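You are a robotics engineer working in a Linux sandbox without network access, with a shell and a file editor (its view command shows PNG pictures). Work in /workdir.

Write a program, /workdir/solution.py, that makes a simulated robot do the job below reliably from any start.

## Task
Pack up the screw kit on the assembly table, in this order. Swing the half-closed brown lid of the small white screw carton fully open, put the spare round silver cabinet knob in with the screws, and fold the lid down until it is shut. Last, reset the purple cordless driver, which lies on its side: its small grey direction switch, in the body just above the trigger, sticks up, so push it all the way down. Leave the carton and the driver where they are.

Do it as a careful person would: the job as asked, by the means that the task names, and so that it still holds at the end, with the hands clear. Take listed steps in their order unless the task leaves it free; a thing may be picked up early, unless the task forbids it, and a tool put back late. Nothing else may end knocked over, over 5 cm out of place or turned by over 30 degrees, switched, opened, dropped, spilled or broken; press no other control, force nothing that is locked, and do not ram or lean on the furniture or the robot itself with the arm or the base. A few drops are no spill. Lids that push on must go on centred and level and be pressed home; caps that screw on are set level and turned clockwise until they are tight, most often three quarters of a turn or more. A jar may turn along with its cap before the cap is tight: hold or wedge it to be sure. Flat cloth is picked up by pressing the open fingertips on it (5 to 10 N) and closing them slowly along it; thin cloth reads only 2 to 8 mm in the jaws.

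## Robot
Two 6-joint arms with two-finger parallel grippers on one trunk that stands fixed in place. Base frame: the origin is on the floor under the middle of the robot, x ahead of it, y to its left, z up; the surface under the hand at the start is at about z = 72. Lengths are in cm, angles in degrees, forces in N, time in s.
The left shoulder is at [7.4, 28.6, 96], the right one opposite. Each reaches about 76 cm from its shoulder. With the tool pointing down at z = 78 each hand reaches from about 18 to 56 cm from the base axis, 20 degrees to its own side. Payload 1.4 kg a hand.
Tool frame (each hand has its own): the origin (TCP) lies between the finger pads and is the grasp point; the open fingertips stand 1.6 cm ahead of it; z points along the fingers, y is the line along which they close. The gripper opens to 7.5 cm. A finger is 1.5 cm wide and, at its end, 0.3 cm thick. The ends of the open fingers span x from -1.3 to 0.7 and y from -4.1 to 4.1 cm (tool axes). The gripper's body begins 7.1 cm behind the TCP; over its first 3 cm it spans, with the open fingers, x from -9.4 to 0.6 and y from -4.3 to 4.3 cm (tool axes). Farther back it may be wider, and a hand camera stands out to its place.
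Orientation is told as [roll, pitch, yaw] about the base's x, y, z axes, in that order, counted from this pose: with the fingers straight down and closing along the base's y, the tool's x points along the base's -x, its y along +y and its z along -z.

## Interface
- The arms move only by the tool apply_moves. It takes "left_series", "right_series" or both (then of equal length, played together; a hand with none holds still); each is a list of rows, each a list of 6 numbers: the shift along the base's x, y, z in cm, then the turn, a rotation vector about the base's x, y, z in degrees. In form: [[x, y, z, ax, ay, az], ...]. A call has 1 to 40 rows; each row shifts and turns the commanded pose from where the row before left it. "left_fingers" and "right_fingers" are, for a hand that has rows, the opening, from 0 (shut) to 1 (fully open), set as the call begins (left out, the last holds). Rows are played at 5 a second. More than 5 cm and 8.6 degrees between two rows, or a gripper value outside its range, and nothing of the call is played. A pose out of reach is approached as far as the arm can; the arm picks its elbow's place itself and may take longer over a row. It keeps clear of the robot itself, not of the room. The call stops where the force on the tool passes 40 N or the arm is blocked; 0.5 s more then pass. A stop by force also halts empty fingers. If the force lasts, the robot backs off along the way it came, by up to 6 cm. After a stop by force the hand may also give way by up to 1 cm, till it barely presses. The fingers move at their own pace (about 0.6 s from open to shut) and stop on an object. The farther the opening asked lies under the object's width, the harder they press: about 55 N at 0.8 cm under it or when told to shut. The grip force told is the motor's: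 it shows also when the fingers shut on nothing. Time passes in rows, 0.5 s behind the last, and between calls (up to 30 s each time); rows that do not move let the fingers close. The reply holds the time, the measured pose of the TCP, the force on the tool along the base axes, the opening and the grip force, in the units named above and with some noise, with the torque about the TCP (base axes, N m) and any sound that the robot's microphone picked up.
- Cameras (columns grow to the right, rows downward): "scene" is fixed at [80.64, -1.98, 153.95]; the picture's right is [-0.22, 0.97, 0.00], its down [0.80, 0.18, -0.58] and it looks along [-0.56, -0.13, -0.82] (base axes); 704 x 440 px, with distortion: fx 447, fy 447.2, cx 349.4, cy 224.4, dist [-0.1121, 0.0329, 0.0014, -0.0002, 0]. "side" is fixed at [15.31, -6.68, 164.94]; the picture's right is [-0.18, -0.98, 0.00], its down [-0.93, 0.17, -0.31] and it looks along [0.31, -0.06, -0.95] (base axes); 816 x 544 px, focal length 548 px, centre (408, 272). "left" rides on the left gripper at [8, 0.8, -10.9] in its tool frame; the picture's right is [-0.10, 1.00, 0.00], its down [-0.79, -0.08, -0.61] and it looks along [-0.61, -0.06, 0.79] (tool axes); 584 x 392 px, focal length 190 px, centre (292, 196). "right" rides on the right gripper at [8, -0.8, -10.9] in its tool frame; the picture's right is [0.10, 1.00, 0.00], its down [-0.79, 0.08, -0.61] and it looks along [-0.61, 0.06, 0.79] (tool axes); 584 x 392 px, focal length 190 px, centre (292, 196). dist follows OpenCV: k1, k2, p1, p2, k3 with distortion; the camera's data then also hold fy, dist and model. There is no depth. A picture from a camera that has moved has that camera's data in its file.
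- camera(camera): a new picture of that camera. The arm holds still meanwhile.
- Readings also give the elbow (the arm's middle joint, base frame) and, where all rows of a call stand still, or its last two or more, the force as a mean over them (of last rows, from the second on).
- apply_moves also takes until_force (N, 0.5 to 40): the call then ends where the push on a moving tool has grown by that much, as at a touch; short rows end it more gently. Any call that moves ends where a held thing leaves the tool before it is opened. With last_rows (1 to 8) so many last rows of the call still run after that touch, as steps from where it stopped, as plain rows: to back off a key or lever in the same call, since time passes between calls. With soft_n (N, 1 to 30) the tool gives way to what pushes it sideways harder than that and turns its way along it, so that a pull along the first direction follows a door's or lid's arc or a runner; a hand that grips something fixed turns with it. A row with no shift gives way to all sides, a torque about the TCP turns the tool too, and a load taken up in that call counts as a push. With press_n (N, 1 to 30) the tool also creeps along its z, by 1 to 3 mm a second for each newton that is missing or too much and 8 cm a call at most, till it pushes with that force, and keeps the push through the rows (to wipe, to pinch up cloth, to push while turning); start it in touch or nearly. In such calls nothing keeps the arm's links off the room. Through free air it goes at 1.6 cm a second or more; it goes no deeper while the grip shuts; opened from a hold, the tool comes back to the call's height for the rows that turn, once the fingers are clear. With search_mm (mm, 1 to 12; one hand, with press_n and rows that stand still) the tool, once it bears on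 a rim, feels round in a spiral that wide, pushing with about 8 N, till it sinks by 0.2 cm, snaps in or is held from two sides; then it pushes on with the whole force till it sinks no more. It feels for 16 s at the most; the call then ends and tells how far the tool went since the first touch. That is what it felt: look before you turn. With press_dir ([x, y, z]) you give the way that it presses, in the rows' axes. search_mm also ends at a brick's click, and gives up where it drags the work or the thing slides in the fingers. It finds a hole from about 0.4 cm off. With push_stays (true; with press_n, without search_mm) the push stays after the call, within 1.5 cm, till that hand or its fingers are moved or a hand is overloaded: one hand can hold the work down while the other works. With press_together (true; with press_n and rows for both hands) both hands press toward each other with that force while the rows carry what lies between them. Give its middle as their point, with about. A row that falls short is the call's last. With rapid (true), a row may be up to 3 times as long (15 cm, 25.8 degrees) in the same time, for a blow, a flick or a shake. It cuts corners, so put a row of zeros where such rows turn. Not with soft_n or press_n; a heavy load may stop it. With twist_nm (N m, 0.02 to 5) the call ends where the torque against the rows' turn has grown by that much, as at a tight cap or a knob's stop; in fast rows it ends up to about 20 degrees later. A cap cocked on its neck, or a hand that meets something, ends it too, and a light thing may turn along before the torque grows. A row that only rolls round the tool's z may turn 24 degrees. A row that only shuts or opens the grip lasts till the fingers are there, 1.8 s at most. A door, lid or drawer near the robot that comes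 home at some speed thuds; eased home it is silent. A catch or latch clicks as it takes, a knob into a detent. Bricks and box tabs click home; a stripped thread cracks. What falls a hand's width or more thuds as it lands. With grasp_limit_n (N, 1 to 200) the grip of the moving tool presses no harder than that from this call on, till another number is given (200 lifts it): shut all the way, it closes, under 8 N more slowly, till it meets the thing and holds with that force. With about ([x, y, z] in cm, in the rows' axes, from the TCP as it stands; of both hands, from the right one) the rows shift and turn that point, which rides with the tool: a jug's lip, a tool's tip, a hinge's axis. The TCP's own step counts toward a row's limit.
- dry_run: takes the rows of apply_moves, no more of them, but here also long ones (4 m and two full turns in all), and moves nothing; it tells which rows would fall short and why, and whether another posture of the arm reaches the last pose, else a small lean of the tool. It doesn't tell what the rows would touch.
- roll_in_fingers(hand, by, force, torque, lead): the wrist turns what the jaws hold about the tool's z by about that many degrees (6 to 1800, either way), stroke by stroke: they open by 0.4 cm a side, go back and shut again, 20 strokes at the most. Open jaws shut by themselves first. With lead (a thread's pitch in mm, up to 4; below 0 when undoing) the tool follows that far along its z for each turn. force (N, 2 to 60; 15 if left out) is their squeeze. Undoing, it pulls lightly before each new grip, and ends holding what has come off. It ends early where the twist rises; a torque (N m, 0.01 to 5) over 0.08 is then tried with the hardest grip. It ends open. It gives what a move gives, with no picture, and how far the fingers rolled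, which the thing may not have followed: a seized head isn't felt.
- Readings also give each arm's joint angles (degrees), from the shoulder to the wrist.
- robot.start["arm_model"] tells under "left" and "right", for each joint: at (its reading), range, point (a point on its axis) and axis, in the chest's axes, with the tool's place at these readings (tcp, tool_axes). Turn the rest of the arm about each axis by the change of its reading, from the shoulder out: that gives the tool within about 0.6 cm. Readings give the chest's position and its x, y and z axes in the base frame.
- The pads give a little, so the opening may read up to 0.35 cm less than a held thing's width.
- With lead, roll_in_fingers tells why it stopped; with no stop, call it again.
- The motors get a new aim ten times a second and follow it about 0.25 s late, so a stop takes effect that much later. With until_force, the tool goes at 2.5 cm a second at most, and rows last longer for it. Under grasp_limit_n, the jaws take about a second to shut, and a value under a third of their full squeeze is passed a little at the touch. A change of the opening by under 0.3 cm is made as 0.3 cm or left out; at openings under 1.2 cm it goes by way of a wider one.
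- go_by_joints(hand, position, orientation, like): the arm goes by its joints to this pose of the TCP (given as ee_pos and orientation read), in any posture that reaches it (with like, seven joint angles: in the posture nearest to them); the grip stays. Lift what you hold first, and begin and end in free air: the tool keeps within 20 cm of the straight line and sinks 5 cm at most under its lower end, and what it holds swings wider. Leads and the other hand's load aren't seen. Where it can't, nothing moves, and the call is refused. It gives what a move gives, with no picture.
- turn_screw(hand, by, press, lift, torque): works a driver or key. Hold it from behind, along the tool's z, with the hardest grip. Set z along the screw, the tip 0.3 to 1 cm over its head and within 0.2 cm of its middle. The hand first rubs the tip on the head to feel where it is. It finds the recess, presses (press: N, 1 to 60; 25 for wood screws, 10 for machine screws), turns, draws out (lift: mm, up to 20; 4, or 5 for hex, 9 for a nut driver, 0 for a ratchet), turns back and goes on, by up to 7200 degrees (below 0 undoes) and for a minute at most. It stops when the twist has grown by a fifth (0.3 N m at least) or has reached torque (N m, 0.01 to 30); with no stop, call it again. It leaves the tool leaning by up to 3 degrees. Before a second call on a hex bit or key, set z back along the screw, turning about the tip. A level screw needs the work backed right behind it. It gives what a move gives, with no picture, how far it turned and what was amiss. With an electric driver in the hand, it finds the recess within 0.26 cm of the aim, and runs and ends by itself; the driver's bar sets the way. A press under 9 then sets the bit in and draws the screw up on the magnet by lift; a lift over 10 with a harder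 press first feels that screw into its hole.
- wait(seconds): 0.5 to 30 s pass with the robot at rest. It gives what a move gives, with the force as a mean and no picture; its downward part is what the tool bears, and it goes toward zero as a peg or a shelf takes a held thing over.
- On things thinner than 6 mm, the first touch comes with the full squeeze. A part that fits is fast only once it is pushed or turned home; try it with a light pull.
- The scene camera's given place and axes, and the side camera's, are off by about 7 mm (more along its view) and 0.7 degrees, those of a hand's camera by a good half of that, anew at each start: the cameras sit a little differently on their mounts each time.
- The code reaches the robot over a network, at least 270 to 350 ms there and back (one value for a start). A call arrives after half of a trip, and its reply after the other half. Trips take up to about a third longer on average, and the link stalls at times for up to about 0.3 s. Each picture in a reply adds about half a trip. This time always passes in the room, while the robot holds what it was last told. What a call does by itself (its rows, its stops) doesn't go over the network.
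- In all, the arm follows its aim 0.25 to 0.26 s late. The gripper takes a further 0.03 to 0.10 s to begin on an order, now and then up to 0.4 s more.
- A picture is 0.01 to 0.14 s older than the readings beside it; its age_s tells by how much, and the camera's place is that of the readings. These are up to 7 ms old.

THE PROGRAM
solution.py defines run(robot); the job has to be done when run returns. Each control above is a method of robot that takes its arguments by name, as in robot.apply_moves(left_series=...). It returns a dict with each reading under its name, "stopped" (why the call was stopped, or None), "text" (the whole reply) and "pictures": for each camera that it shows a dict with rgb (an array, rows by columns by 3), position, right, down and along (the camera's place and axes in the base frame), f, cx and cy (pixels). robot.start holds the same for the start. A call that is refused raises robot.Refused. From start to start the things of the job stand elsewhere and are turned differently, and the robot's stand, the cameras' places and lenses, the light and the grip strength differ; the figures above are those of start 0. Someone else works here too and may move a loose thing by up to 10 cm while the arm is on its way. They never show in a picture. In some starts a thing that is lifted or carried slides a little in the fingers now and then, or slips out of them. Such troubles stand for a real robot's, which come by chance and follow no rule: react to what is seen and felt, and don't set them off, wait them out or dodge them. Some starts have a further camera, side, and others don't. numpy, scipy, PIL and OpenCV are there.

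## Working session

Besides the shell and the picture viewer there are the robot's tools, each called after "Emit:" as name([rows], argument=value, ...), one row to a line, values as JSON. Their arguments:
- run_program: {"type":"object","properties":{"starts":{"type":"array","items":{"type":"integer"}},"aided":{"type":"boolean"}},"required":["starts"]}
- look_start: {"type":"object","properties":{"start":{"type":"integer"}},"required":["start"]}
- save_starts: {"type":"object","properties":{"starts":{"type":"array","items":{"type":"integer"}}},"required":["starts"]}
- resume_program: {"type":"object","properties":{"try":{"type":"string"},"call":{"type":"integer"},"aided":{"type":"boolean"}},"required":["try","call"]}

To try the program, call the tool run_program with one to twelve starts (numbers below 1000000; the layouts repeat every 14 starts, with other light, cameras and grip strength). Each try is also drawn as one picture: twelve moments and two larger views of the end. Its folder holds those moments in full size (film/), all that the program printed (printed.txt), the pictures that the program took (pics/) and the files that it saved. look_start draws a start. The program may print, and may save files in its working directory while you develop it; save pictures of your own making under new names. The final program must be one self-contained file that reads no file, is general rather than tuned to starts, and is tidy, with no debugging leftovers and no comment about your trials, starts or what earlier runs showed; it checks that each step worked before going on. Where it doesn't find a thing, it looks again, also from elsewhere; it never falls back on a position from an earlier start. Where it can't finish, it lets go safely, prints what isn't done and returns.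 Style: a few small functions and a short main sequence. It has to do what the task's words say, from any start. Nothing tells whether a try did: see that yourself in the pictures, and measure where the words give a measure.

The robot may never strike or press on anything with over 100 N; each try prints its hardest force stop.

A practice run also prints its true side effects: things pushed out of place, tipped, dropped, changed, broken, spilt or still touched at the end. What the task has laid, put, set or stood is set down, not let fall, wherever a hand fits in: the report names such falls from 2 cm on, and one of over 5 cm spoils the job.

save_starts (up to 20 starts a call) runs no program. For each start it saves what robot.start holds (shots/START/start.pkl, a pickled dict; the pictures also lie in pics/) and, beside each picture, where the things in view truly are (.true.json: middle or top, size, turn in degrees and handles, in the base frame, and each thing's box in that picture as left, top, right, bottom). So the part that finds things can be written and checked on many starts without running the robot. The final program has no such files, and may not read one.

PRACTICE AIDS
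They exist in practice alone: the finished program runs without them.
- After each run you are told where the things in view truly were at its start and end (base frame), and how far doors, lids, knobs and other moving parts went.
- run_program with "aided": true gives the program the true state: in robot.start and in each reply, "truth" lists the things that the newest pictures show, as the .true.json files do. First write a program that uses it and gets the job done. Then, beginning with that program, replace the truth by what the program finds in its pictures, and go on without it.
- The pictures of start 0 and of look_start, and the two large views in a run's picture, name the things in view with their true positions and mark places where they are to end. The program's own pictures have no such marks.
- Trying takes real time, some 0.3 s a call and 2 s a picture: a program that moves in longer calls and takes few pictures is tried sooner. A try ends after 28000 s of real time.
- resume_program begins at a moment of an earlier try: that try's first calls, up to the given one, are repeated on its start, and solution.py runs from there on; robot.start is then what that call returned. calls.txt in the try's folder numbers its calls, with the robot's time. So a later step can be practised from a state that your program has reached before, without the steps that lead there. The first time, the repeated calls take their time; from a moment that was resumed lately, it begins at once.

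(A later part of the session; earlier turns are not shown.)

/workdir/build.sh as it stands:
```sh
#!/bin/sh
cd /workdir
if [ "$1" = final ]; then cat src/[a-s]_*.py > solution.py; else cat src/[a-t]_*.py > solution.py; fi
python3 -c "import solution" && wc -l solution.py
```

View /workdir/runs/080_start275/film.png

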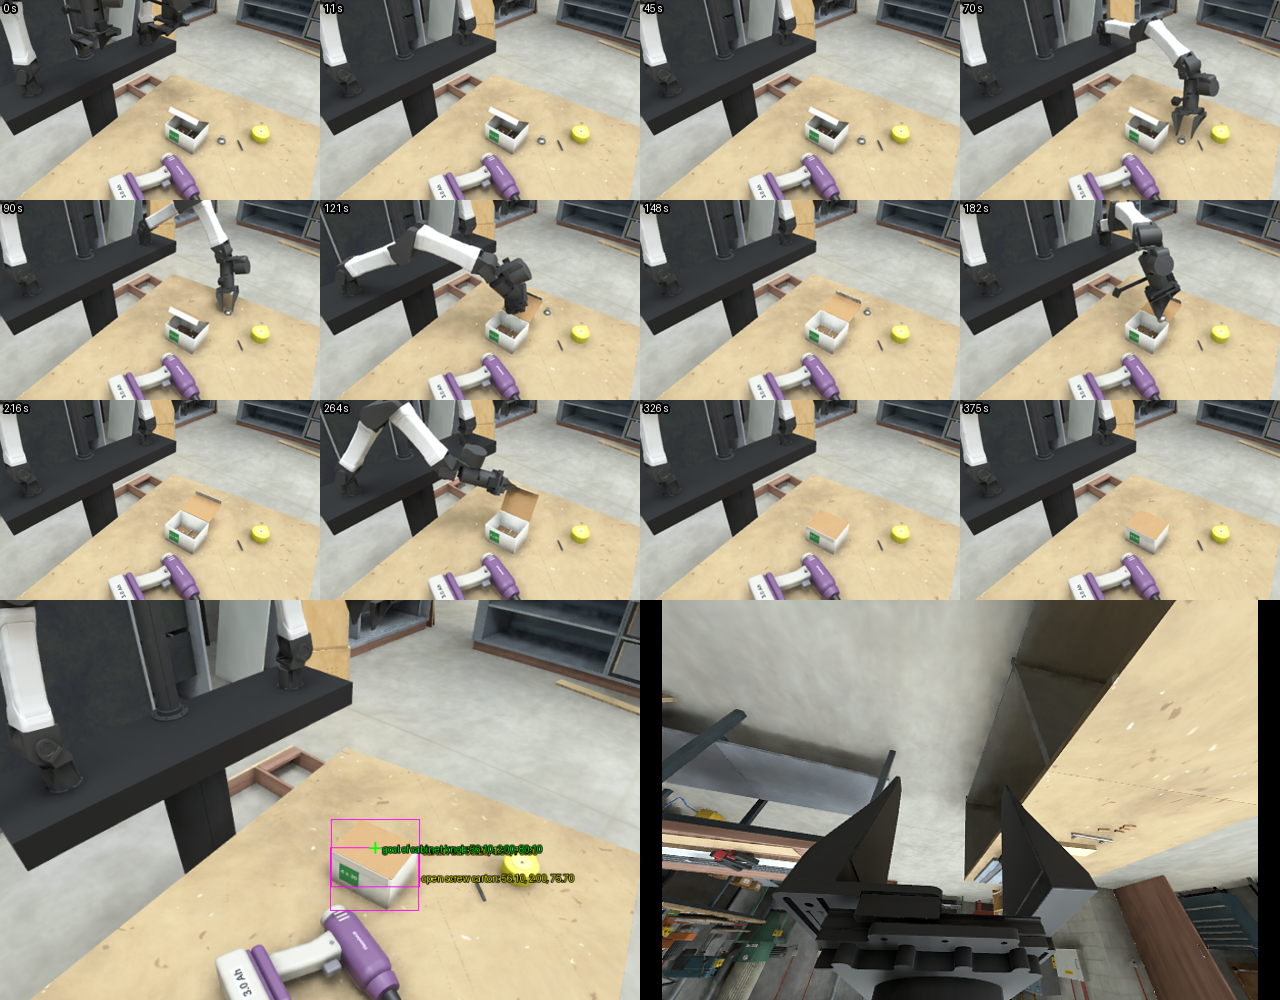

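Emit:
run_program(starts=[281,282,283,284,285,286,287])

```text
start 281: the program ran to its end; ended at 237 s after 86 calls; force stops 0; side effects: none; picture: runs/081_start281/film.png
truly, at the start (base frame, cm): carton lid middle [51.9, 4.5, 83.1], turned to 39.8 degrees (shut 0.0, open 170.0); cabinet knob middle [69.2, -0.9, 73.3], turned -121.0 degrees; open screw carton middle [51.8, 3.7, 75.7], turned 80.0 degrees; cordless driver direction switch middle [67.2, -16.0, 75.5], slid to 0.8 (shut 0.0, open 0.8); carcass screw middle [47.4, 3.1, 72.8], turned 87.0 degrees; carcass screw middle [49.6, 3.2, 72.8], turned 82.0 degrees; carcass screw middle [51.8, 5.1, 72.8], turned 78.0 degrees; carcass screw middle [53.7, 2.4, 72.8], turned 86.0 degrees; battery pack middle [64.0, -29.7, 75.7], turned -18.0 degrees
truly, at the end (base frame, cm): carton lid middle [51.7, 3.1, 79.6], turned to -0.0 degrees (shut 0.0, open 170.0); cabinet knob middle [52.4, 1.6, 74.0], turned -53.0 degrees; open screw carton middle [51.8, 3.6, 75.7], turned 81.0 degrees; cordless driver direction switch middle [67.5, -15.9, 74.7], slid to -0.0 (shut 0.0, open 0.8)
truly, parts that move: carton lid turns from 0 (shut) to 170 (open) degrees: 39.8 at the start, -0 to 170 on the way, -0 at the end; cordless driver direction switch slides from 0 (shut) to 8 (open) mm: 8 at the start, -0 to 8 on the way, -0 at the end; cordless driver trigger slides from 0 (shut) to 8 (open) mm: -0 at the start, -0 to -0 on the way, -0 at the end; cordless driver chuck turns from 0 (shut) to 360 (open) degrees: -0 at the start, -0 to -0 on the way, -0 at the end; battery release button turns from 0 (shut) to 10 (open) degrees: -0 at the start, -0 to -0 on the way, -0 at the end
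All done.

start 282: the program ran to its end; ended at 225 s after 80 calls; force stops 0; side effects: none; picture: runs/081_start282/film.png
truly, at the start (base frame, cm): carton lid middle [39.0, 1.0, 83.1], turned to 39.8 degrees (shut 0.0, open 170.0); cabinet knob middle [60.0, 14.6, 73.3], turned 123.0 degrees; open screw carton middle [38.8, 1.8, 75.7], turned -76.0 degrees; cordless driver direction switch middle [62.2, -16.0, 75.5], slid to 0.8 (shut 0.0, open 0.8); carcass screw middle [34.8, -0.1, 72.8], turned -69.0 degrees; carcass screw middle [36.5, 2.3, 72.8], turned -70.0 degrees; carcass screw middle [39.3, 0.6, 72.8], turned -78.0 degrees; carcass screw middle [40.6, 3.1, 72.8], turned -74.0 degrees; carcass screw middle [42.6, 4.1, 72.8], turned -70.0 degrees; battery pack middle [59.0, -29.7, 75.7], turned -18.0 degrees; cordless driver middle [63.5, -19.2, 75.2], turned -18.0 degrees; cordless driver trigger middle [64.4, -18.3, 75.1], slid to -0.0 (shut 0.0, open 0.8)
truly, at the end (base frame, cm): carton lid middle [38.5, 2.1, 79.6], turned to -0.0 degrees (shut 0.0, open 170.0); cabinet knob middle [37.8, 2.9, 74.1], turned 178.0 degrees; open screw carton middle [38.6, 1.7, 75.7], turned -76.0 degrees; cordless driver direction switch middle [62.2, -16.0, 74.7], slid to -0.0 (shut 0.0, open 0.8)
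truly, parts that move: carton lid turns from 0 (shut) to 170 (open) degrees: 39.8 at the start, -0 to 170 on the way, -0 at the end; cordless driver direction switch slides from 0 (shut) to 8 (open) mm: 8 at the start, -0 to 8 on the way, -0 at the end; cordless driver trigger slides from 0 (shut) to 8 (open) mm: -0 at the start, -0 to -0 on the way, -0 at the end; battery release button turns from 0 (shut) to 10 (open) degrees: -0 at the start, -0 to -0 on the way, -0 at the end; cordless driver chuck turns from 0 (shut) to 360 (open) degrees: -0 at the start, -0 to -0 on the way, -0 at the end
All done.

start 283: the program ran to its end; ended at 258 s after 86 calls; force stops 0; side effects: none; picture: runs/081_start283/film.png
truly, at the start (base frame, cm): carton lid middle [43.0, -12.1, 83.1], turned to 39.8 degrees (shut 0.0, open 170.0); cabinet knob middle [60.2, 17.1, 73.3], turned -13.0 degrees; open screw carton middle [42.9, -12.9, 75.7], turned 83.0 degrees; cordless driver direction switch middle [62.2, -16.0, 75.5], slid to 0.8 (shut 0.0, open 0.8); carcass screw middle [38.5, -13.7, 72.8], turned 89.0 degrees; carcass screw middle [40.7, -13.5, 72.8], turned 85.0 degrees; carcass screw middle [44.9, -14.1, 72.8], turned 88.0 degrees; carcass screw middle [42.9, -11.6, 72.8], turned 81.0 degrees; battery pack middle [59.0, -29.8, 75.7], turned -18.0 degrees; cordless driver middle [63.4, -19.2, 75.2], turned -18.0 degrees; cordless driver trigger middle [64.4, -18.4, 75.1], slid to -0.0 (shut 0.0, open 0.8); battery release button middle [64.5, -31.8, 75.7], turned to -0.0 degrees (shut 0.0, open 10.0)
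truly, at the end (base frame, cm): carton lid middle [42.7, -13.2, 79.6], turned to -0.0 degrees (shut 0.0, open 170.0); cabinet knob middle [45.8, -13.9, 74.2], turned -3.0 degrees; open screw carton middle [42.7, -12.7, 75.7], turned 86.0 degrees; cordless driver direction switch middle [62.3, -16.0, 74.7], slid to -0.0 (shut 0.0, open 0.8)
truly, parts that move: carton lid turns from 0 (shut) to 170 (open) degrees: 39.8 at the start, -0 to 170 on the way, -0 at the end; cordless driver direction switch slides from 0 (shut) to 8 (open) mm: 8 at the start, -0 to 8 on the way, -0 at the end; cordless driver trigger slides from 0 (shut) to 8 (open) mm: -0 at the start, -0 to -0 on the way, -0 at the end; battery release button turns from 0 (shut) to 10 (open) degrees: -0 at the start, -0 to -0 on the way, -0 at the end; cordless driver chuck turns from 0 (shut) to 360 (open) degrees: -0 at the start, -0 to -0 on the way, -0 at the end
All done.

start 284: the program ran to its end; ended at 308 s after 116 calls; force stops 0; side effects: none; picture: runs/081_start284/film.png
truly, at the start (base frame, cm): carton lid middle [40.6, 1.4, 83.1], turned to 39.8 degrees (shut 0.0, open 170.0); cabinet knob middle [48.4, 13.1, 73.3], turned -68.0 degrees; open screw carton middle [40.2, 0.7, 75.7], turned 61.0 degrees; cordless driver direction switch middle [62.2, -16.0, 75.5], slid to 0.8 (shut 0.0, open 0.8); carcass screw middle [35.8, 1.6, 72.8], turned 67.0 degrees; carcass screw middle [38.0, 0.9, 72.8], turned 63.0 degrees; carcass screw middle [40.7, 2.0, 72.8], turned 59.0 degrees; carcass screw middle [41.6, -1.2, 72.8], turned 67.0 degrees; carcass screw middle [44.5, -0.6, 72.8], turned 68.0 degrees
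truly, at the end (base frame, cm): carton lid middle [39.9, 0.1, 79.6], turned to -0.0 degrees (shut 0.0, open 170.0); cabinet knob middle [40.4, -1.0, 74.0], turned -7.0 degrees; open screw carton middle [40.1, 0.5, 75.7], turned 61.0 degrees; cordless driver direction switch middle [62.2, -16.1, 74.7], slid to -0.0 (shut 0.0, open 0.8)
truly, parts that move: carton lid turns from 0 (shut) to 170 (open) degrees: 39.8 at the start, -0 to 170 on the way, -0 at the end; cordless driver direction switch slides from 0 (shut) to 8 (open) mm: 8 at the start, -0 to 8 on the way, -0 at the end; cordless driver trigger slides from 0 (shut) to 8 (open) mm: -0 at the start, -0 to -0 on the way, -0 at the end; cordless driver chuck turns from 0 (shut) to 360 (open) degrees: -0 at the start, -0 to -0 on the way, -0 at the end; battery release button turns from 0 (shut) to 10 (open) degrees: -0 at the start, -0 to -0 on the way, -0 at the end
Trouble: the knob is not in the fingers.
All done.

start 285: the program ran to its end; ended at 371 s after 115 calls; force stops 0; side effects: none; picture: runs/081_start285/film.png
truly, at the start (base frame, cm): carton lid middle [45.6, -9.6, 83.1], turned to 39.8 degrees (shut 0.0, open 170.0); cabinet knob middle [57.6, 3.2, 73.3], turned -168.0 degrees; open screw carton middle [45.5, -10.4, 75.7], turned 84.0 degrees; cordless driver direction switch middle [62.2, -16.0, 75.5], slid to 0.8 (shut 0.0, open 0.8); carcass screw middle [41.1, -11.3, 72.8], turned 90.0 degrees; carcass screw middle [43.4, -11.0, 72.8], turned 86.0 degrees; carcass screw middle [47.5, -11.6, 72.8], turned 90.0 degrees; carcass screw middle [45.5, -9.1, 72.8], turned 82.0 degrees; carcass screw middle [50.0, -10.0, 72.8], turned 91.0 degrees; battery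 pack middle [59.0, -29.8, 75.7], turned -18.0 degrees; cordless driver middle [63.4, -19.2, 75.2], turned -18.0 degrees; cordless driver trigger middle [64.4, -18.4, 75.1], slid to -0.0 (shut 0.0, open 0.8); battery release button middle [64.5, -31.8, 75.7], turned to -0.0 degrees (shut 0.0, open 10.0)
truly, at the end (base frame, cm): carton lid middle [45.4, -10.9, 79.6], turned to -0.0 degrees (shut 0.0, open 170.0); cabinet knob middle [46.5, -13.6, 74.0], turned 94.0 degrees; open screw carton middle [45.4, -10.4, 75.7], turned 84.0 degrees; cordless driver direction switch middle [62.2, -16.1, 74.7], slid to -0.0 (shut 0.0, open 0.8)
truly, parts that move: carton lid turns from 0 (shut) to 170 (open) degrees: 39.8 at the start, -0 to 170 on the way, -0 at the end; cordless driver direction switch slides from 0 (shut) to 8 (open) mm: 8 at the start, -0 to 8 on the way, -0 at the end; cordless driver trigger slides from 0 (shut) to 8 (open) mm: -0 at the start, -0 to -0 on the way, -0 at the end; battery release button turns from 0 (shut) to 10 (open) degrees: -0 at the start, -0 to -0 on the way, -0 at the end; cordless driver chuck turns from 0 (shut) to 360 (open) degrees: -0 at the start, -0 to -0 on the way, -0 at the end
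Trouble: the left hand was held up on its way.
All done.

start 286: the program ran to its end; ended at 297 s after 101 calls; force stops 0; side effects: none; picture: runs/081_start286/film.png
truly, at the start (base frame, cm): carton lid middle [41.9, 11.8, 83.1], turned to 39.8 degrees (shut 0.0, open 170.0); cabinet knob middle [63.7, -2.5, 73.3], turned -17.0 degrees; open screw carton middle [41.6, 12.5, 75.7], turned -65.0 degrees; cordless driver direction switch middle [62.2, -16.0, 75.5], slid to 0.8 (shut 0.0, open 0.8); carcass screw middle [38.0, 9.8, 72.8], turned -57.0 degrees; carcass screw middle [39.3, 12.5, 72.8], turned -59.0 degrees; carcass screw middle [42.3, 11.4, 72.8], turned -67.0 degrees; carcass screw middle [43.1, 14.2, 72.8], turned -63.0 degrees; carcass screw middle [44.9, 15.5, 72.8], turned -58.0 degrees
truly, at the end (base frame, cm): carton lid middle [41.8, 12.7, 79.6], turned to -0.0 degrees (shut 0.0, open 170.0); cabinet knob middle [40.3, 13.6, 74.1], turned -18.0 degrees; open screw carton middle [41.9, 12.3, 75.7], turned -67.0 degrees; cordless driver direction switch middle [62.2, -16.1, 74.7], slid to -0.0 (shut 0.0, open 0.8)
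truly, parts that move: carton lid turns from 0 (shut) to 170 (open) degrees: 39.8 at the start, -0 to 170 on the way, -0 at the end; cordless driver direction switch slides from 0 (shut) to 8 (open) mm: 8 at the start, -0 to 8 on the way, -0 at the end; cordless driver trigger slides from 0 (shut) to 8 (open) mm: -0 at the start, -0 to -0 on the way, -0 at the end; cordless driver chuck turns from 0 (shut) to 360 (open) degrees: -0 at the start, -0 to -0 on the way, -0 at the end; battery release button turns from 0 (shut) to 10 (open) degrees: -0 at the start, -0 to -0 on the way, -0 at the end
Trouble: something is in the right hand's way.
All done.

start 287: the program ran to its end; ended at 261 s after 88 calls; force stops 0; side effects: none; picture: runs/081_start287/film.png
truly, at the start (base frame, cm): carton lid middle [42.7, -10.4, 83.1], turned to 39.8 degrees (shut 0.0, open 170.0); cabinet knob middle [55.2, -8.5, 73.3], turned 69.0 degrees; open screw carton middle [43.1, -9.7, 75.7], turned -119.0 degrees; cordless driver direction switch middle [62.2, -21.0, 75.5], slid to 0.8 (shut 0.0, open 0.8); carcass screw middle [41.7, -7.8, 72.8], turned -113.0 degrees; carcass screw middle [42.6, -11.0, 72.8], turned -121.0 degrees; carcass screw middle [45.3, -9.9, 72.8], turned -117.0 degrees; battery pack middle [59.0, -34.8, 75.7], turned -18.0 degrees; cordless driver middle [63.4, -24.2, 75.2], turned -18.0 degrees; battery release button middle [64.5, -36.8, 75.7], turned to -0.0 degrees (shut 0.0, open 10.0); cordless driver trigger middle [64.4, -23.4, 75.1], slid to -0.0 (shut 0.0, open 0.8)
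truly, at the end (base frame, cm): carton lid middle [43.3, -9.7, 79.6], turned to -0.0 degrees (shut 0.0, open 170.0); cabinet knob middle [44.3, -13.6, 73.7], turned 64.0 degrees; open screw carton middle [43.0, -10.1, 75.7], turned -123.0 degrees; cordless driver direction switch middle [62.2, -21.1, 74.7], slid to -0.0 (shut 0.0, open 0.8)
truly, parts that move: carton lid turns from 0 (shut) to 170 (open) degrees: 39.8 at the start, -0 to 170 on the way, -0 at the end; cordless driver direction switch slides from 0 (shut) to 8 (open) mm: 8 at the start, -0 to 8 on the way, -0 at the end; battery release button turns from 0 (shut) to 10 (open) degrees: -0 at the start, -0 to -0 on the way, -0 at the end; cordless driver trigger slides from 0 (shut) to 8 (open) mm: -0 at the start, -0 to -0 on the way, -0 at the end; cordless driver chuck turns from 0 (shut) to 360 (open) degrees: -0 at the start, -0 to -0 on the way, -0 at the end
All done.
```

```bash
cd /workdir; for s in 285 286; do echo == $s; awk '{printf "%s:%s%s ", $1,$2,substr($4,1,1)}' runs/081_start$s/calls.txt | cut -c1-800; echo; ls runs/081_start$s/pics | grep png | sed 's/.png//' | tr '\n' ' '; done; ./build.sh
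```

```text
== 285
1:6.7a 2:11.3a 3:11.6c 4:25.6a 5:25.9c 6:29.8a 7:31.4a 8:37.1a 9:38.6a 10:41.0a 11:42.6a 12:44.2a 13:46.1a 14:49.4a 15:49.8c 16:59.8a 17:68.5a 18:68.9c 19:79.3a 20:79.7c 21:83.2a 22:85.0a 23:86.5a 24:88.2a 25:89.4a 26:91.7a 27:93.0a 28:94.4a 29:96.3a 30:98.5a 31:108.7a 32:110.5a 33:119.7a 34:121.1a 35:122.6a 36:124.6a 37:126.1a 38:128.2a 39:130.4a 40:131.9a 41:140.8a 42:141.2c 43:149.9a 44:150.3c 45:161.0a 46:169.8a 47:170.2c 48:173.1a 49:175.0a 50:176.6a 51:178.0a 52:179.4a 53:181.7a 54:184.3a 55:186.5a 56:196.7a 57:202.4a 58:202.8c 59:209.4a 60:210.7a 61:212.2a 62:214.5a 63:216.9a 64:218.4a 65:220.5a 66:223.8a 67:225.3a 68:229.2a 69:229.6c 70:239.0a 71:246.1a 72:246.5c 73:249.9a 74:251.2a 75:252.8a 76:256.5a 77:260.4a 78:262.8a 79:264.8a 80:266.4a 81:270.4a 82:270.8c 83:279.2a 84:288.0a 

000_left 000_right 000_scene 000_side 004_scene 007_right 021_right 026_left 029_left 058_scene 061_right 066_left 079_left 092_left 096_right 108_right 112_left 124_left 128_right 130_right 145_right == 286
1:5.3a 2:11.4a 3:11.7c 4:24.2a 5:24.5c 6:28.2a 7:29.8a 8:35.5a 9:36.8a 10:39.0a 11:40.7a 12:42.1a 13:43.9a 14:47.0a 15:47.3c 16:57.0a 17:65.9a 18:66.2c 19:71.8a 20:72.2c 21:77.6a 22:78.0c 23:80.7a 24:82.1a 25:91.5a 26:92.5a 27:92.8c 28:101.3a 29:101.6c 30:111.1a 31:118.5a 32:118.9c 33:124.0a 34:124.3c 35:127.2a 36:127.5c 37:130.6a 38:132.5a 39:134.0a 40:135.5a 41:136.7a 42:138.9a 43:141.5a 44:143.7a 45:149.0a 46:149.3c 47:152.4a 48:154.6a 49:156.6a 50:158.0a 51:160.0a 52:163.2a 53:164.6a 54:169.2a 55:169.5c 56:178.8a 57:185.1a 58:185.4c 59:188.9a 60:190.3a 61:191.8a 62:193.0a 63:196.7a 64:200.5a 65:202.5a 66:204.5a 67:205.9a 68:210.2a 69:210.5c 70:218.3a 71:227.0a 72:227.3c 73:231.2a 74:232.8a 75:238.8a 76:240.2a 77:242.7a 78:244.3a 79:245.9a 80:247.6a 81:249.4a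 82:252.8a 83:253.2c 84:258.

000_left 000_right 000_scene 000_side 005_scene 008_left 022_left 027_right 030_right 033_right 039_scene 042_left 047_right 049_right 052_right 064_right 076_right 080_left 093_left 097_right 110_right 113_right 115_right 130_right 1778 solution.py
```

Emit:
run_program(starts=[275,285,274,286], aided=true)

```text
start 275: the program ran to its end; ended at 711 s after 183 calls; force stops 0; side effects: stray knob is still touched; picture: runs/082_start275/film.png
truly, at the start (base frame, cm): carton lid middle [55.8, 2.9, 83.1], turned to 39.8 degrees (shut 0.0, open 170.0); cabinet knob middle [66.5, 9.6, 73.3], turned 90.0 degrees; open screw carton middle [55.9, 2.1, 75.7], turned 95.0 degrees; cordless driver direction switch middle [62.2, -16.0, 75.5], slid to 0.8 (shut 0.0, open 0.8); carcass screw middle [53.9, 1.1, 72.8], turned 96.0 degrees; carcass screw middle [55.6, 3.4, 72.8], turned 93.0 degrees; carcass screw middle [58.1, 1.3, 72.8], turned 100.0 degrees; carcass screw middle [60.2, 3.4, 72.8], turned 102.0 degrees
truly, at the end (base frame, cm): carton lid middle [54.8, 12.4, 80.6], turned to 170.0 degrees (shut 0.0, open 170.0); cabinet knob middle [73.8, 20.4, 76.8], turned 97.0 degrees; open screw carton middle [55.9, 2.1, 75.7], turned 96.0 degrees; cordless driver direction switch middle [62.2, -16.0, 75.5], slid to 0.8 (shut 0.0, open 0.8); tape measure middle [76.7, 23.9, 73.7], turned 136.0 degrees; driver bit middle [71.9, 13.1, 72.3], turned 148.0 degrees; carcass screw middle [58.1, 1.3, 72.8], turned 101.0 degrees; carcass screw middle [55.6, 3.4, 72.8], turned 94.0 degrees; carcass screw middle [53.9, 1.0, 72.8], turned 98.0 degrees; carcass screw middle [51.8, 0.3, 72.8], turned 102.0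 degrees; cordless driver chuck middle [74.5, -16.5, 74.9], turned to -0.0 degrees (shut 0.0, open 360.0); cordless driver middle [63.4, -19.2, 75.2], turned -18.0 degrees; cordless driver trigger middle [64.4, -18.4, 75.1], slid to -0.0 (shut 0.0, open 0.8)
truly, parts that move: carton lid turns from 0 (shut) to 170 (open) degrees: 39.8 at the start, 39.8 to 170 on the way, 170 at the end; cordless driver direction switch slides from 0 (shut) to 8 (open) mm: 8 at the start, 8 to 8 on the way, 8 at the end; cordless driver trigger slides from 0 (shut) to 8 (open) mm: -0 at the start, -0 to -0 on the way, -0 at the end; cordless driver chuck turns from 0 (shut) to 360 (open) degrees: -0 at the start, -0 to -0 on the way, -0 at the end
move_knob_aside 10.6
Trouble: no hand can take the knob.
move_knob_aside 97.3
slide_knob 97.3
   grasp left gap 7.5 bank -0.87 slant 64 [-23.  87.  22.   9.  17. 111.]
slide_knob 166.8
   grasp left gap 7.5 bank -0.87 slant 64 [-20.  83.  31.   4.  17. 111.]
Trouble: something is in the left hand's way.
slide_knob 296.1
   grasp left gap 7.5 bank 0.66 slant 63 [-16.  81.  26.  11.   9. -43.]
   grasp left gap 5.2 bank 0.18 slant 60 [ -9.  82.  26.  12.  -5. -15.]
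Trouble: something is in the left hand's way.
   grasp left gap 5.2 bank 0.00 slant 60 [-9. 82. 24. 13. -0. -0.]
Trouble: something is in the left hand's way.
   grasp left gap 5.2 bank 0.00 slant 60 [-9. 82. 24. 14.  0. -0.]
Trouble: something is in the left hand's way.
Trouble: the knob does not stay in its place.
   grasp left gap 5.2 bank 0.32 slant 61 [ -7.  85.  21.  15. -17. -31.]
Trouble: the left hand does not get to its place.
Trouble: the left hand does not get to its place.
Trouble: the left hand does not get to its place.
Trouble: the left hand does not get to its place.
Trouble: the left hand does not get to its place.
Not done: put the knob in, shut the lid, reset the switch.

start 285: the program ran to its end; ended at 336 s after 109 calls; force stops 0; side effects: none; picture: runs/082_start285/film.png
truly, at the start (base frame, cm): carton lid middle [45.6, -9.6, 83.1], turned to 39.8 degrees (shut 0.0, open 170.0); cabinet knob middle [57.6, 3.2, 73.3], turned -168.0 degrees; open screw carton middle [45.5, -10.4, 75.7], turned 84.0 degrees; cordless driver direction switch middle [62.2, -16.0, 75.5], slid to 0.8 (shut 0.0, open 0.8); carcass screw middle [41.1, -11.3, 72.8], turned 90.0 degrees; carcass screw middle [43.4, -11.0, 72.8], turned 86.0 degrees; carcass screw middle [47.5, -11.6, 72.8], turned 90.0 degrees; carcass screw middle [45.5, -9.1, 72.8], turned 82.0 degrees; carcass screw middle [50.0, -10.0, 72.8], turned 91.0 degrees; battery pack middle [59.0, -29.8, 75.7], turned -18.0 degrees; cordless driver middle [63.4, -19.2, 75.2], turned -18.0 degrees; cordless driver trigger middle [64.4, -18.4, 75.1], slid to -0.0 (shut 0.0, open 0.8); battery release button middle [64.5, -31.8, 75.7], turned to -0.0 degrees (shut 0.0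, open 10.0)
truly, at the end (base frame, cm): carton lid middle [45.2, -11.3, 79.6], turned to -0.0 degrees (shut 0.0, open 170.0); cabinet knob middle [46.2, -14.2, 74.0], turned 71.0 degrees; open screw carton middle [45.2, -10.9, 75.7], turned 84.0 degrees; cordless driver direction switch middle [62.2, -16.1, 74.7], slid to -0.0 (shut 0.0, open 0.8)
truly, parts that move: carton lid turns from 0 (shut) to 170 (open) degrees: 39.8 at the start, -0 to 170 on the way, -0 at the end; cordless driver direction switch slides from 0 (shut) to 8 (open) mm: 8 at the start, -0 to 8 on the way, -0 at the end; cordless driver trigger slides from 0 (shut) to 8 (open) mm: -0 at the start, -0 to -0 on the way, -0 at the end; battery release button turns from 0 (shut) to 10 (open) degrees: -0 at the start, -0 to -0 on the way, -0 at the end; cordless driver chuck turns from 0 (shut) to 360 (open) degrees: -0 at the start, -0 to -0 on the way, -0 at the end
   grasp left gap 5.2 bank -0.14 slant 30 [-16.  81.  23.  64. -28.  98.]
Trouble: no hand can reach into the carton.
   grasp left gap 5.1 bank -0.06 slant 30 [-16.  79.  28.  62. -28. 108.]
   contents 1.46
   pressed [ 0.02  0.07 -0.11] [-0.  0. 13.]
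All done.

start 274: the program ran to its end; ended at 241 s after 88 calls; force stops 0; side effects: none; picture: runs/082_start274/film.png
truly, at the start (base frame, cm): carton lid middle [37.4, -3.4, 83.1], turned to 39.8 degrees (shut 0.0, open 170.0); cabinet knob middle [60.7, -2.7, 73.3], turned 149.0 degrees; open screw carton middle [37.7, -4.1, 75.7], turned 114.0 degrees; cordless driver direction switch middle [62.2, -16.0, 75.5], slid to 0.8 (shut 0.0, open 0.8); carcass screw middle [34.3, -7.1, 72.8], turned 121.0 degrees; carcass screw middle [36.2, -5.7, 72.8], turned 116.0 degrees; carcass screw middle [37.0, -2.9, 72.8], turned 112.0 degrees; carcass screw middle [41.3, -1.5, 72.8], turned 121.0 degrees; battery pack middle [59.0, -29.7, 75.7], turned -18.0 degrees; cordless driver middle [63.5, -19.2, 75.2], turned -18.0 degrees; cordless driver trigger middle [64.4, -18.3, 75.1], slid to -0.0 (shut 0.0, open 0.8)
truly, at the end (base frame, cm): carton lid middle [38.5, -5.5, 79.6], turned to -0.0 degrees (shut 0.0, open 170.0); cabinet knob middle [39.3, -5.3, 74.0], turned 121.0 degrees; open screw carton middle [38.3, -5.1, 75.7], turned 118.0 degrees; cordless driver direction switch middle [62.2, -16.0, 74.7], slid to -0.0 (shut 0.0, open 0.8)
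truly, parts that move: carton lid turns from 0 (shut) to 170 (open) degrees: 39.8 at the start, -0 to 170 on the way, -0 at the end; cordless driver direction switch slides from 0 (shut) to 8 (open) mm: 8 at the start, -0 to 8 on the way, -0 at the end; cordless driver trigger slides from 0 (shut) to 8 (open) mm: -0 at the start, -0 to -0 on the way, -0 at the end; battery release button turns from 0 (shut) to 10 (open) degrees: -0 at the start, -0 to -0 on the way, -0 at the end; cordless driver chuck turns from 0 (shut) to 360 (open) degrees: -0 at the start, -0 to -0 on the way, -0 at the end
   grasp right gap 5.2 bank -0.17 slant 25 [ 34.  78.  27.  57. -18. 112.]
   contents 1.46
   pressed [ 0.06 -0.02 -0.05] [-2.  0. 13.]
All done.

start 286: the program ran to its end; ended at 248 s after 87 calls; force stops 0; side effects: none; picture: runs/082_start286/film.png
truly, at the start (base frame, cm): carton lid middle [41.9, 11.8, 83.1], turned to 39.8 degrees (shut 0.0, open 170.0); cabinet knob middle [63.7, -2.5, 73.3], turned -17.0 degrees; open screw carton middle [41.6, 12.5, 75.7], turned -65.0 degrees; cordless driver direction switch middle [62.2, -16.0, 75.5], slid to 0.8 (shut 0.0, open 0.8); carcass screw middle [38.0, 9.8, 72.8], turned -57.0 degrees; carcass screw middle [39.3, 12.5, 72.8], turned -59.0 degrees; carcass screw middle [42.3, 11.4, 72.8], turned -67.0 degrees; carcass screw middle [43.1, 14.2, 72.8], turned -63.0 degrees; carcass screw middle [44.9, 15.5, 72.8], turned -58.0 degrees
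truly, at the end (base frame, cm): carton lid middle [41.9, 13.0, 79.6], turned to -0.0 degrees (shut 0.0, open 170.0); cabinet knob middle [44.6, 10.3, 73.7], turned 39.0 degrees; open screw carton middle [42.1, 12.6, 75.7], turned -68.0 degrees; cordless driver direction switch middle [62.2, -16.1, 74.7], slid to -0.0 (shut 0.0, open 0.8)
truly, parts that move: carton lid turns from 0 (shut) to 170 (open) degrees: 39.8 at the start, -0 to 170 on the way, -0 at the end; cordless driver direction switch slides from 0 (shut) to 8 (open) mm: 8 at the start, -0 to 8 on the way, -0 at the end; cordless driver trigger slides from 0 (shut) to 8 (open) mm: -0 at the start, -0 to -0 on the way, -0 at the end; cordless driver chuck turns from 0 (shut) to 360 (open) degrees: -0 at the start, -0 to -0 on the way, -0 at the end; battery release button turns from 0 (shut) to 10 (open) degrees: -0 at the start, -0 to -0 on the way, -0 at the end
   grasp right gap 5.2 bank 0.00 slant 40 [26. 74. 31. 35. -0. -0.]
   contents 1.44
   pressed [-0.06  0.02 -0.29] [ 0.  0. 12.]
All done.
```

```bash
cd /workdir; grep -v "carton \[\|driver \[" runs/082_start275/debug.txt | cut -c1-112 | head -90
```

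```text
cameras ['scene', 'right', 'left', 'side']
  #1 scene carton NOT SEEN []
  #1 scene knob [66.2 10.4 72.  -0.2 -0. ] c0.75 e0.91 err [-0.3  0.8 -0.  -0.2 -0. ]
move_knob_aside 10.6
pick_knob 10.6
  #5 left knob NOT SEEN []
  #6 left knob NOT SEEN []
  #7 scene knob [74.7  4.8 72.  -0.  -0. ] c0.78 e1.00 err [-0.2  0.7 -0.  -0.  -0. ]
Trouble: no hand can take the knob.
let_go 72.5
move_knob_aside 97.3
pick_knob 97.3
slide_knob 97.3
  #14 left knob [74.9  3.7 73.9 -0.1  0. ] c0.75 e0.87 err [-0.  -0.4  1.9 -0.1  0. ]
   grasp left gap 7.5 bank -0.87 slant 64 [-23.  87.  22.   9.  17. 111.]
  #15 left knob [76.   7.9 72.7 -0.2  0. ] c0.80 e0.61 err [ 0.8  0.3  0.7 -0.2  0. ]
slide_knob 166.8
  #17 left knob [75.3  7.4 73.6 -0.   0. ] c0.76 e0.69 err [ 0.1 -0.2  1.6 -0.   0. ]
   grasp left gap 7.5 bank -0.87 slant 64 [-20.  83.  31.   4.  17. 111.]
Trouble: something is in the left hand's way.
let_go 196.9
sweep_lid 232.2
pack_knob 285.8
pick_knob 296.1
slide_knob 296.1
  #27 left knob NOT SEEN []
  #28 scene knob [75.4 17.7 72.  -0.2 -0. ] c0.61 e0.96 err [-0.2  1.   0.  -0.2 -0. ]
  #29 left knob [76.  16.  73.9  0.1 -0. ] c0.66 e0.96 err [ 0.4 -0.7  1.9  0.1 -0. ]
  #30 left knob [75.9 15.9 74.1  0.  -0. ] c0.69 e1.00 err [ 0.3 -0.8  2.1  0.  -0. ]
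   grasp left gap 7.5 bank 0.66 slant 63 [-16.  81.  26.  11.   9. -43.]
  #31 left knob [76.5 18.2 74.  -0.1  0. ] c0.37 e0.87 err [ 0.5 -0.7  2.  -0.1  0. ]
  #32 left knob [76.2 18.7 73.9 -0.1 -0. ] c0.50 e0.93 err [ 0.2 -0.2  1.9 -0.1 -0. ]
  #33 left knob [76.2 18.7 73.8  0.2 -0. ] c0.38 e0.95 err [ 0.2 -0.2  1.8  0.2 -0. ]
   grasp left gap 5.2 bank 0.18 slant 60 [ -9.  82.  26.  12.  -5. -15.]
Trouble: something is in the left hand's way.
let_go 412.1
pack_knob 434.4
pick_knob 434.4
  #36 left knob [76.3 18.4 73.9 -0.2  0. ] c0.45 e0.87 err [ 0.3 -0.5  1.9 -0.2  0. ]
   grasp left gap 5.2 bank 0.00 slant 60 [-9. 82. 24. 13. -0. -0.]
Trouble: something is in the left hand's way.
let_go 452.4
pack_knob 473.4
pick_knob 473.4
  #39 left knob [76.3 18.5 73.9 -0.2  0. ] c0.43 e0.95 err [ 0.3 -0.4  1.9 -0.2  0. ]
   grasp left gap 5.2 bank 0.00 slant 60 [-9. 82. 24. 14.  0. -0.]
Trouble: something is in the left hand's way.
let_go 490.9
pack_knob 510.9
pick_knob 510.9
  #42 left knob NOT SEEN []
  #43 scene knob [76.  19.8 72.  -0.  -0. ] c0.49 e0.88 err [-0.   0.9  0.  -0.  -0. ]
  #44 left knob NOT SEEN []
  #45 scene knob [75.9 19.9 72.   0.1 -0. ] c0.50 e0.88 err [-0.1  1.   0.   0.1 -0. ]
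  #46 left knob NOT SEEN []
  #47 scene knob [76.  19.6 72.   0.1 -0. ] c0.50 e0.88 err [-0.1  0.9  0.   0.1 -0. ]
  #48 left knob NOT SEEN []
  #49 scene knob [76.  19.7 72.   0.1 -0. ] c0.48 e0.83 err [-0.1  1.   0.   0.1 -0. ]
Trouble: the knob does not stay in its place.
let_go 619.6
pack_knob 631.0
pick_knob 631.0
  #52 left knob [76.6 18.2 73.7  0.1  0. ] c0.38 e0.83 err [ 0.5 -0.5  1.7  0.1  0. ]
   grasp left gap 5.2 bank 0.32 slant 61 [ -7.  85.  21.  15. -17. -31.]
   hold 1.59
   hold 1.55
   hold 1.55
set_down 676.6
Trouble: the left hand does not get to its place.
let_go 682.9
set_down 682.9
Trouble: the left hand does not get to its place.
let_go 690.8
set_down 692.2
Trouble: the left hand does not get to its place.
let_go 697.1
set_down 698.5
Trouble: the left hand does not get to its place.
let_go 704.0
set_down 705.4
Trouble: the left hand does not get to its place.
Not done: put the knob in, shut the lid, reset the switch.
```

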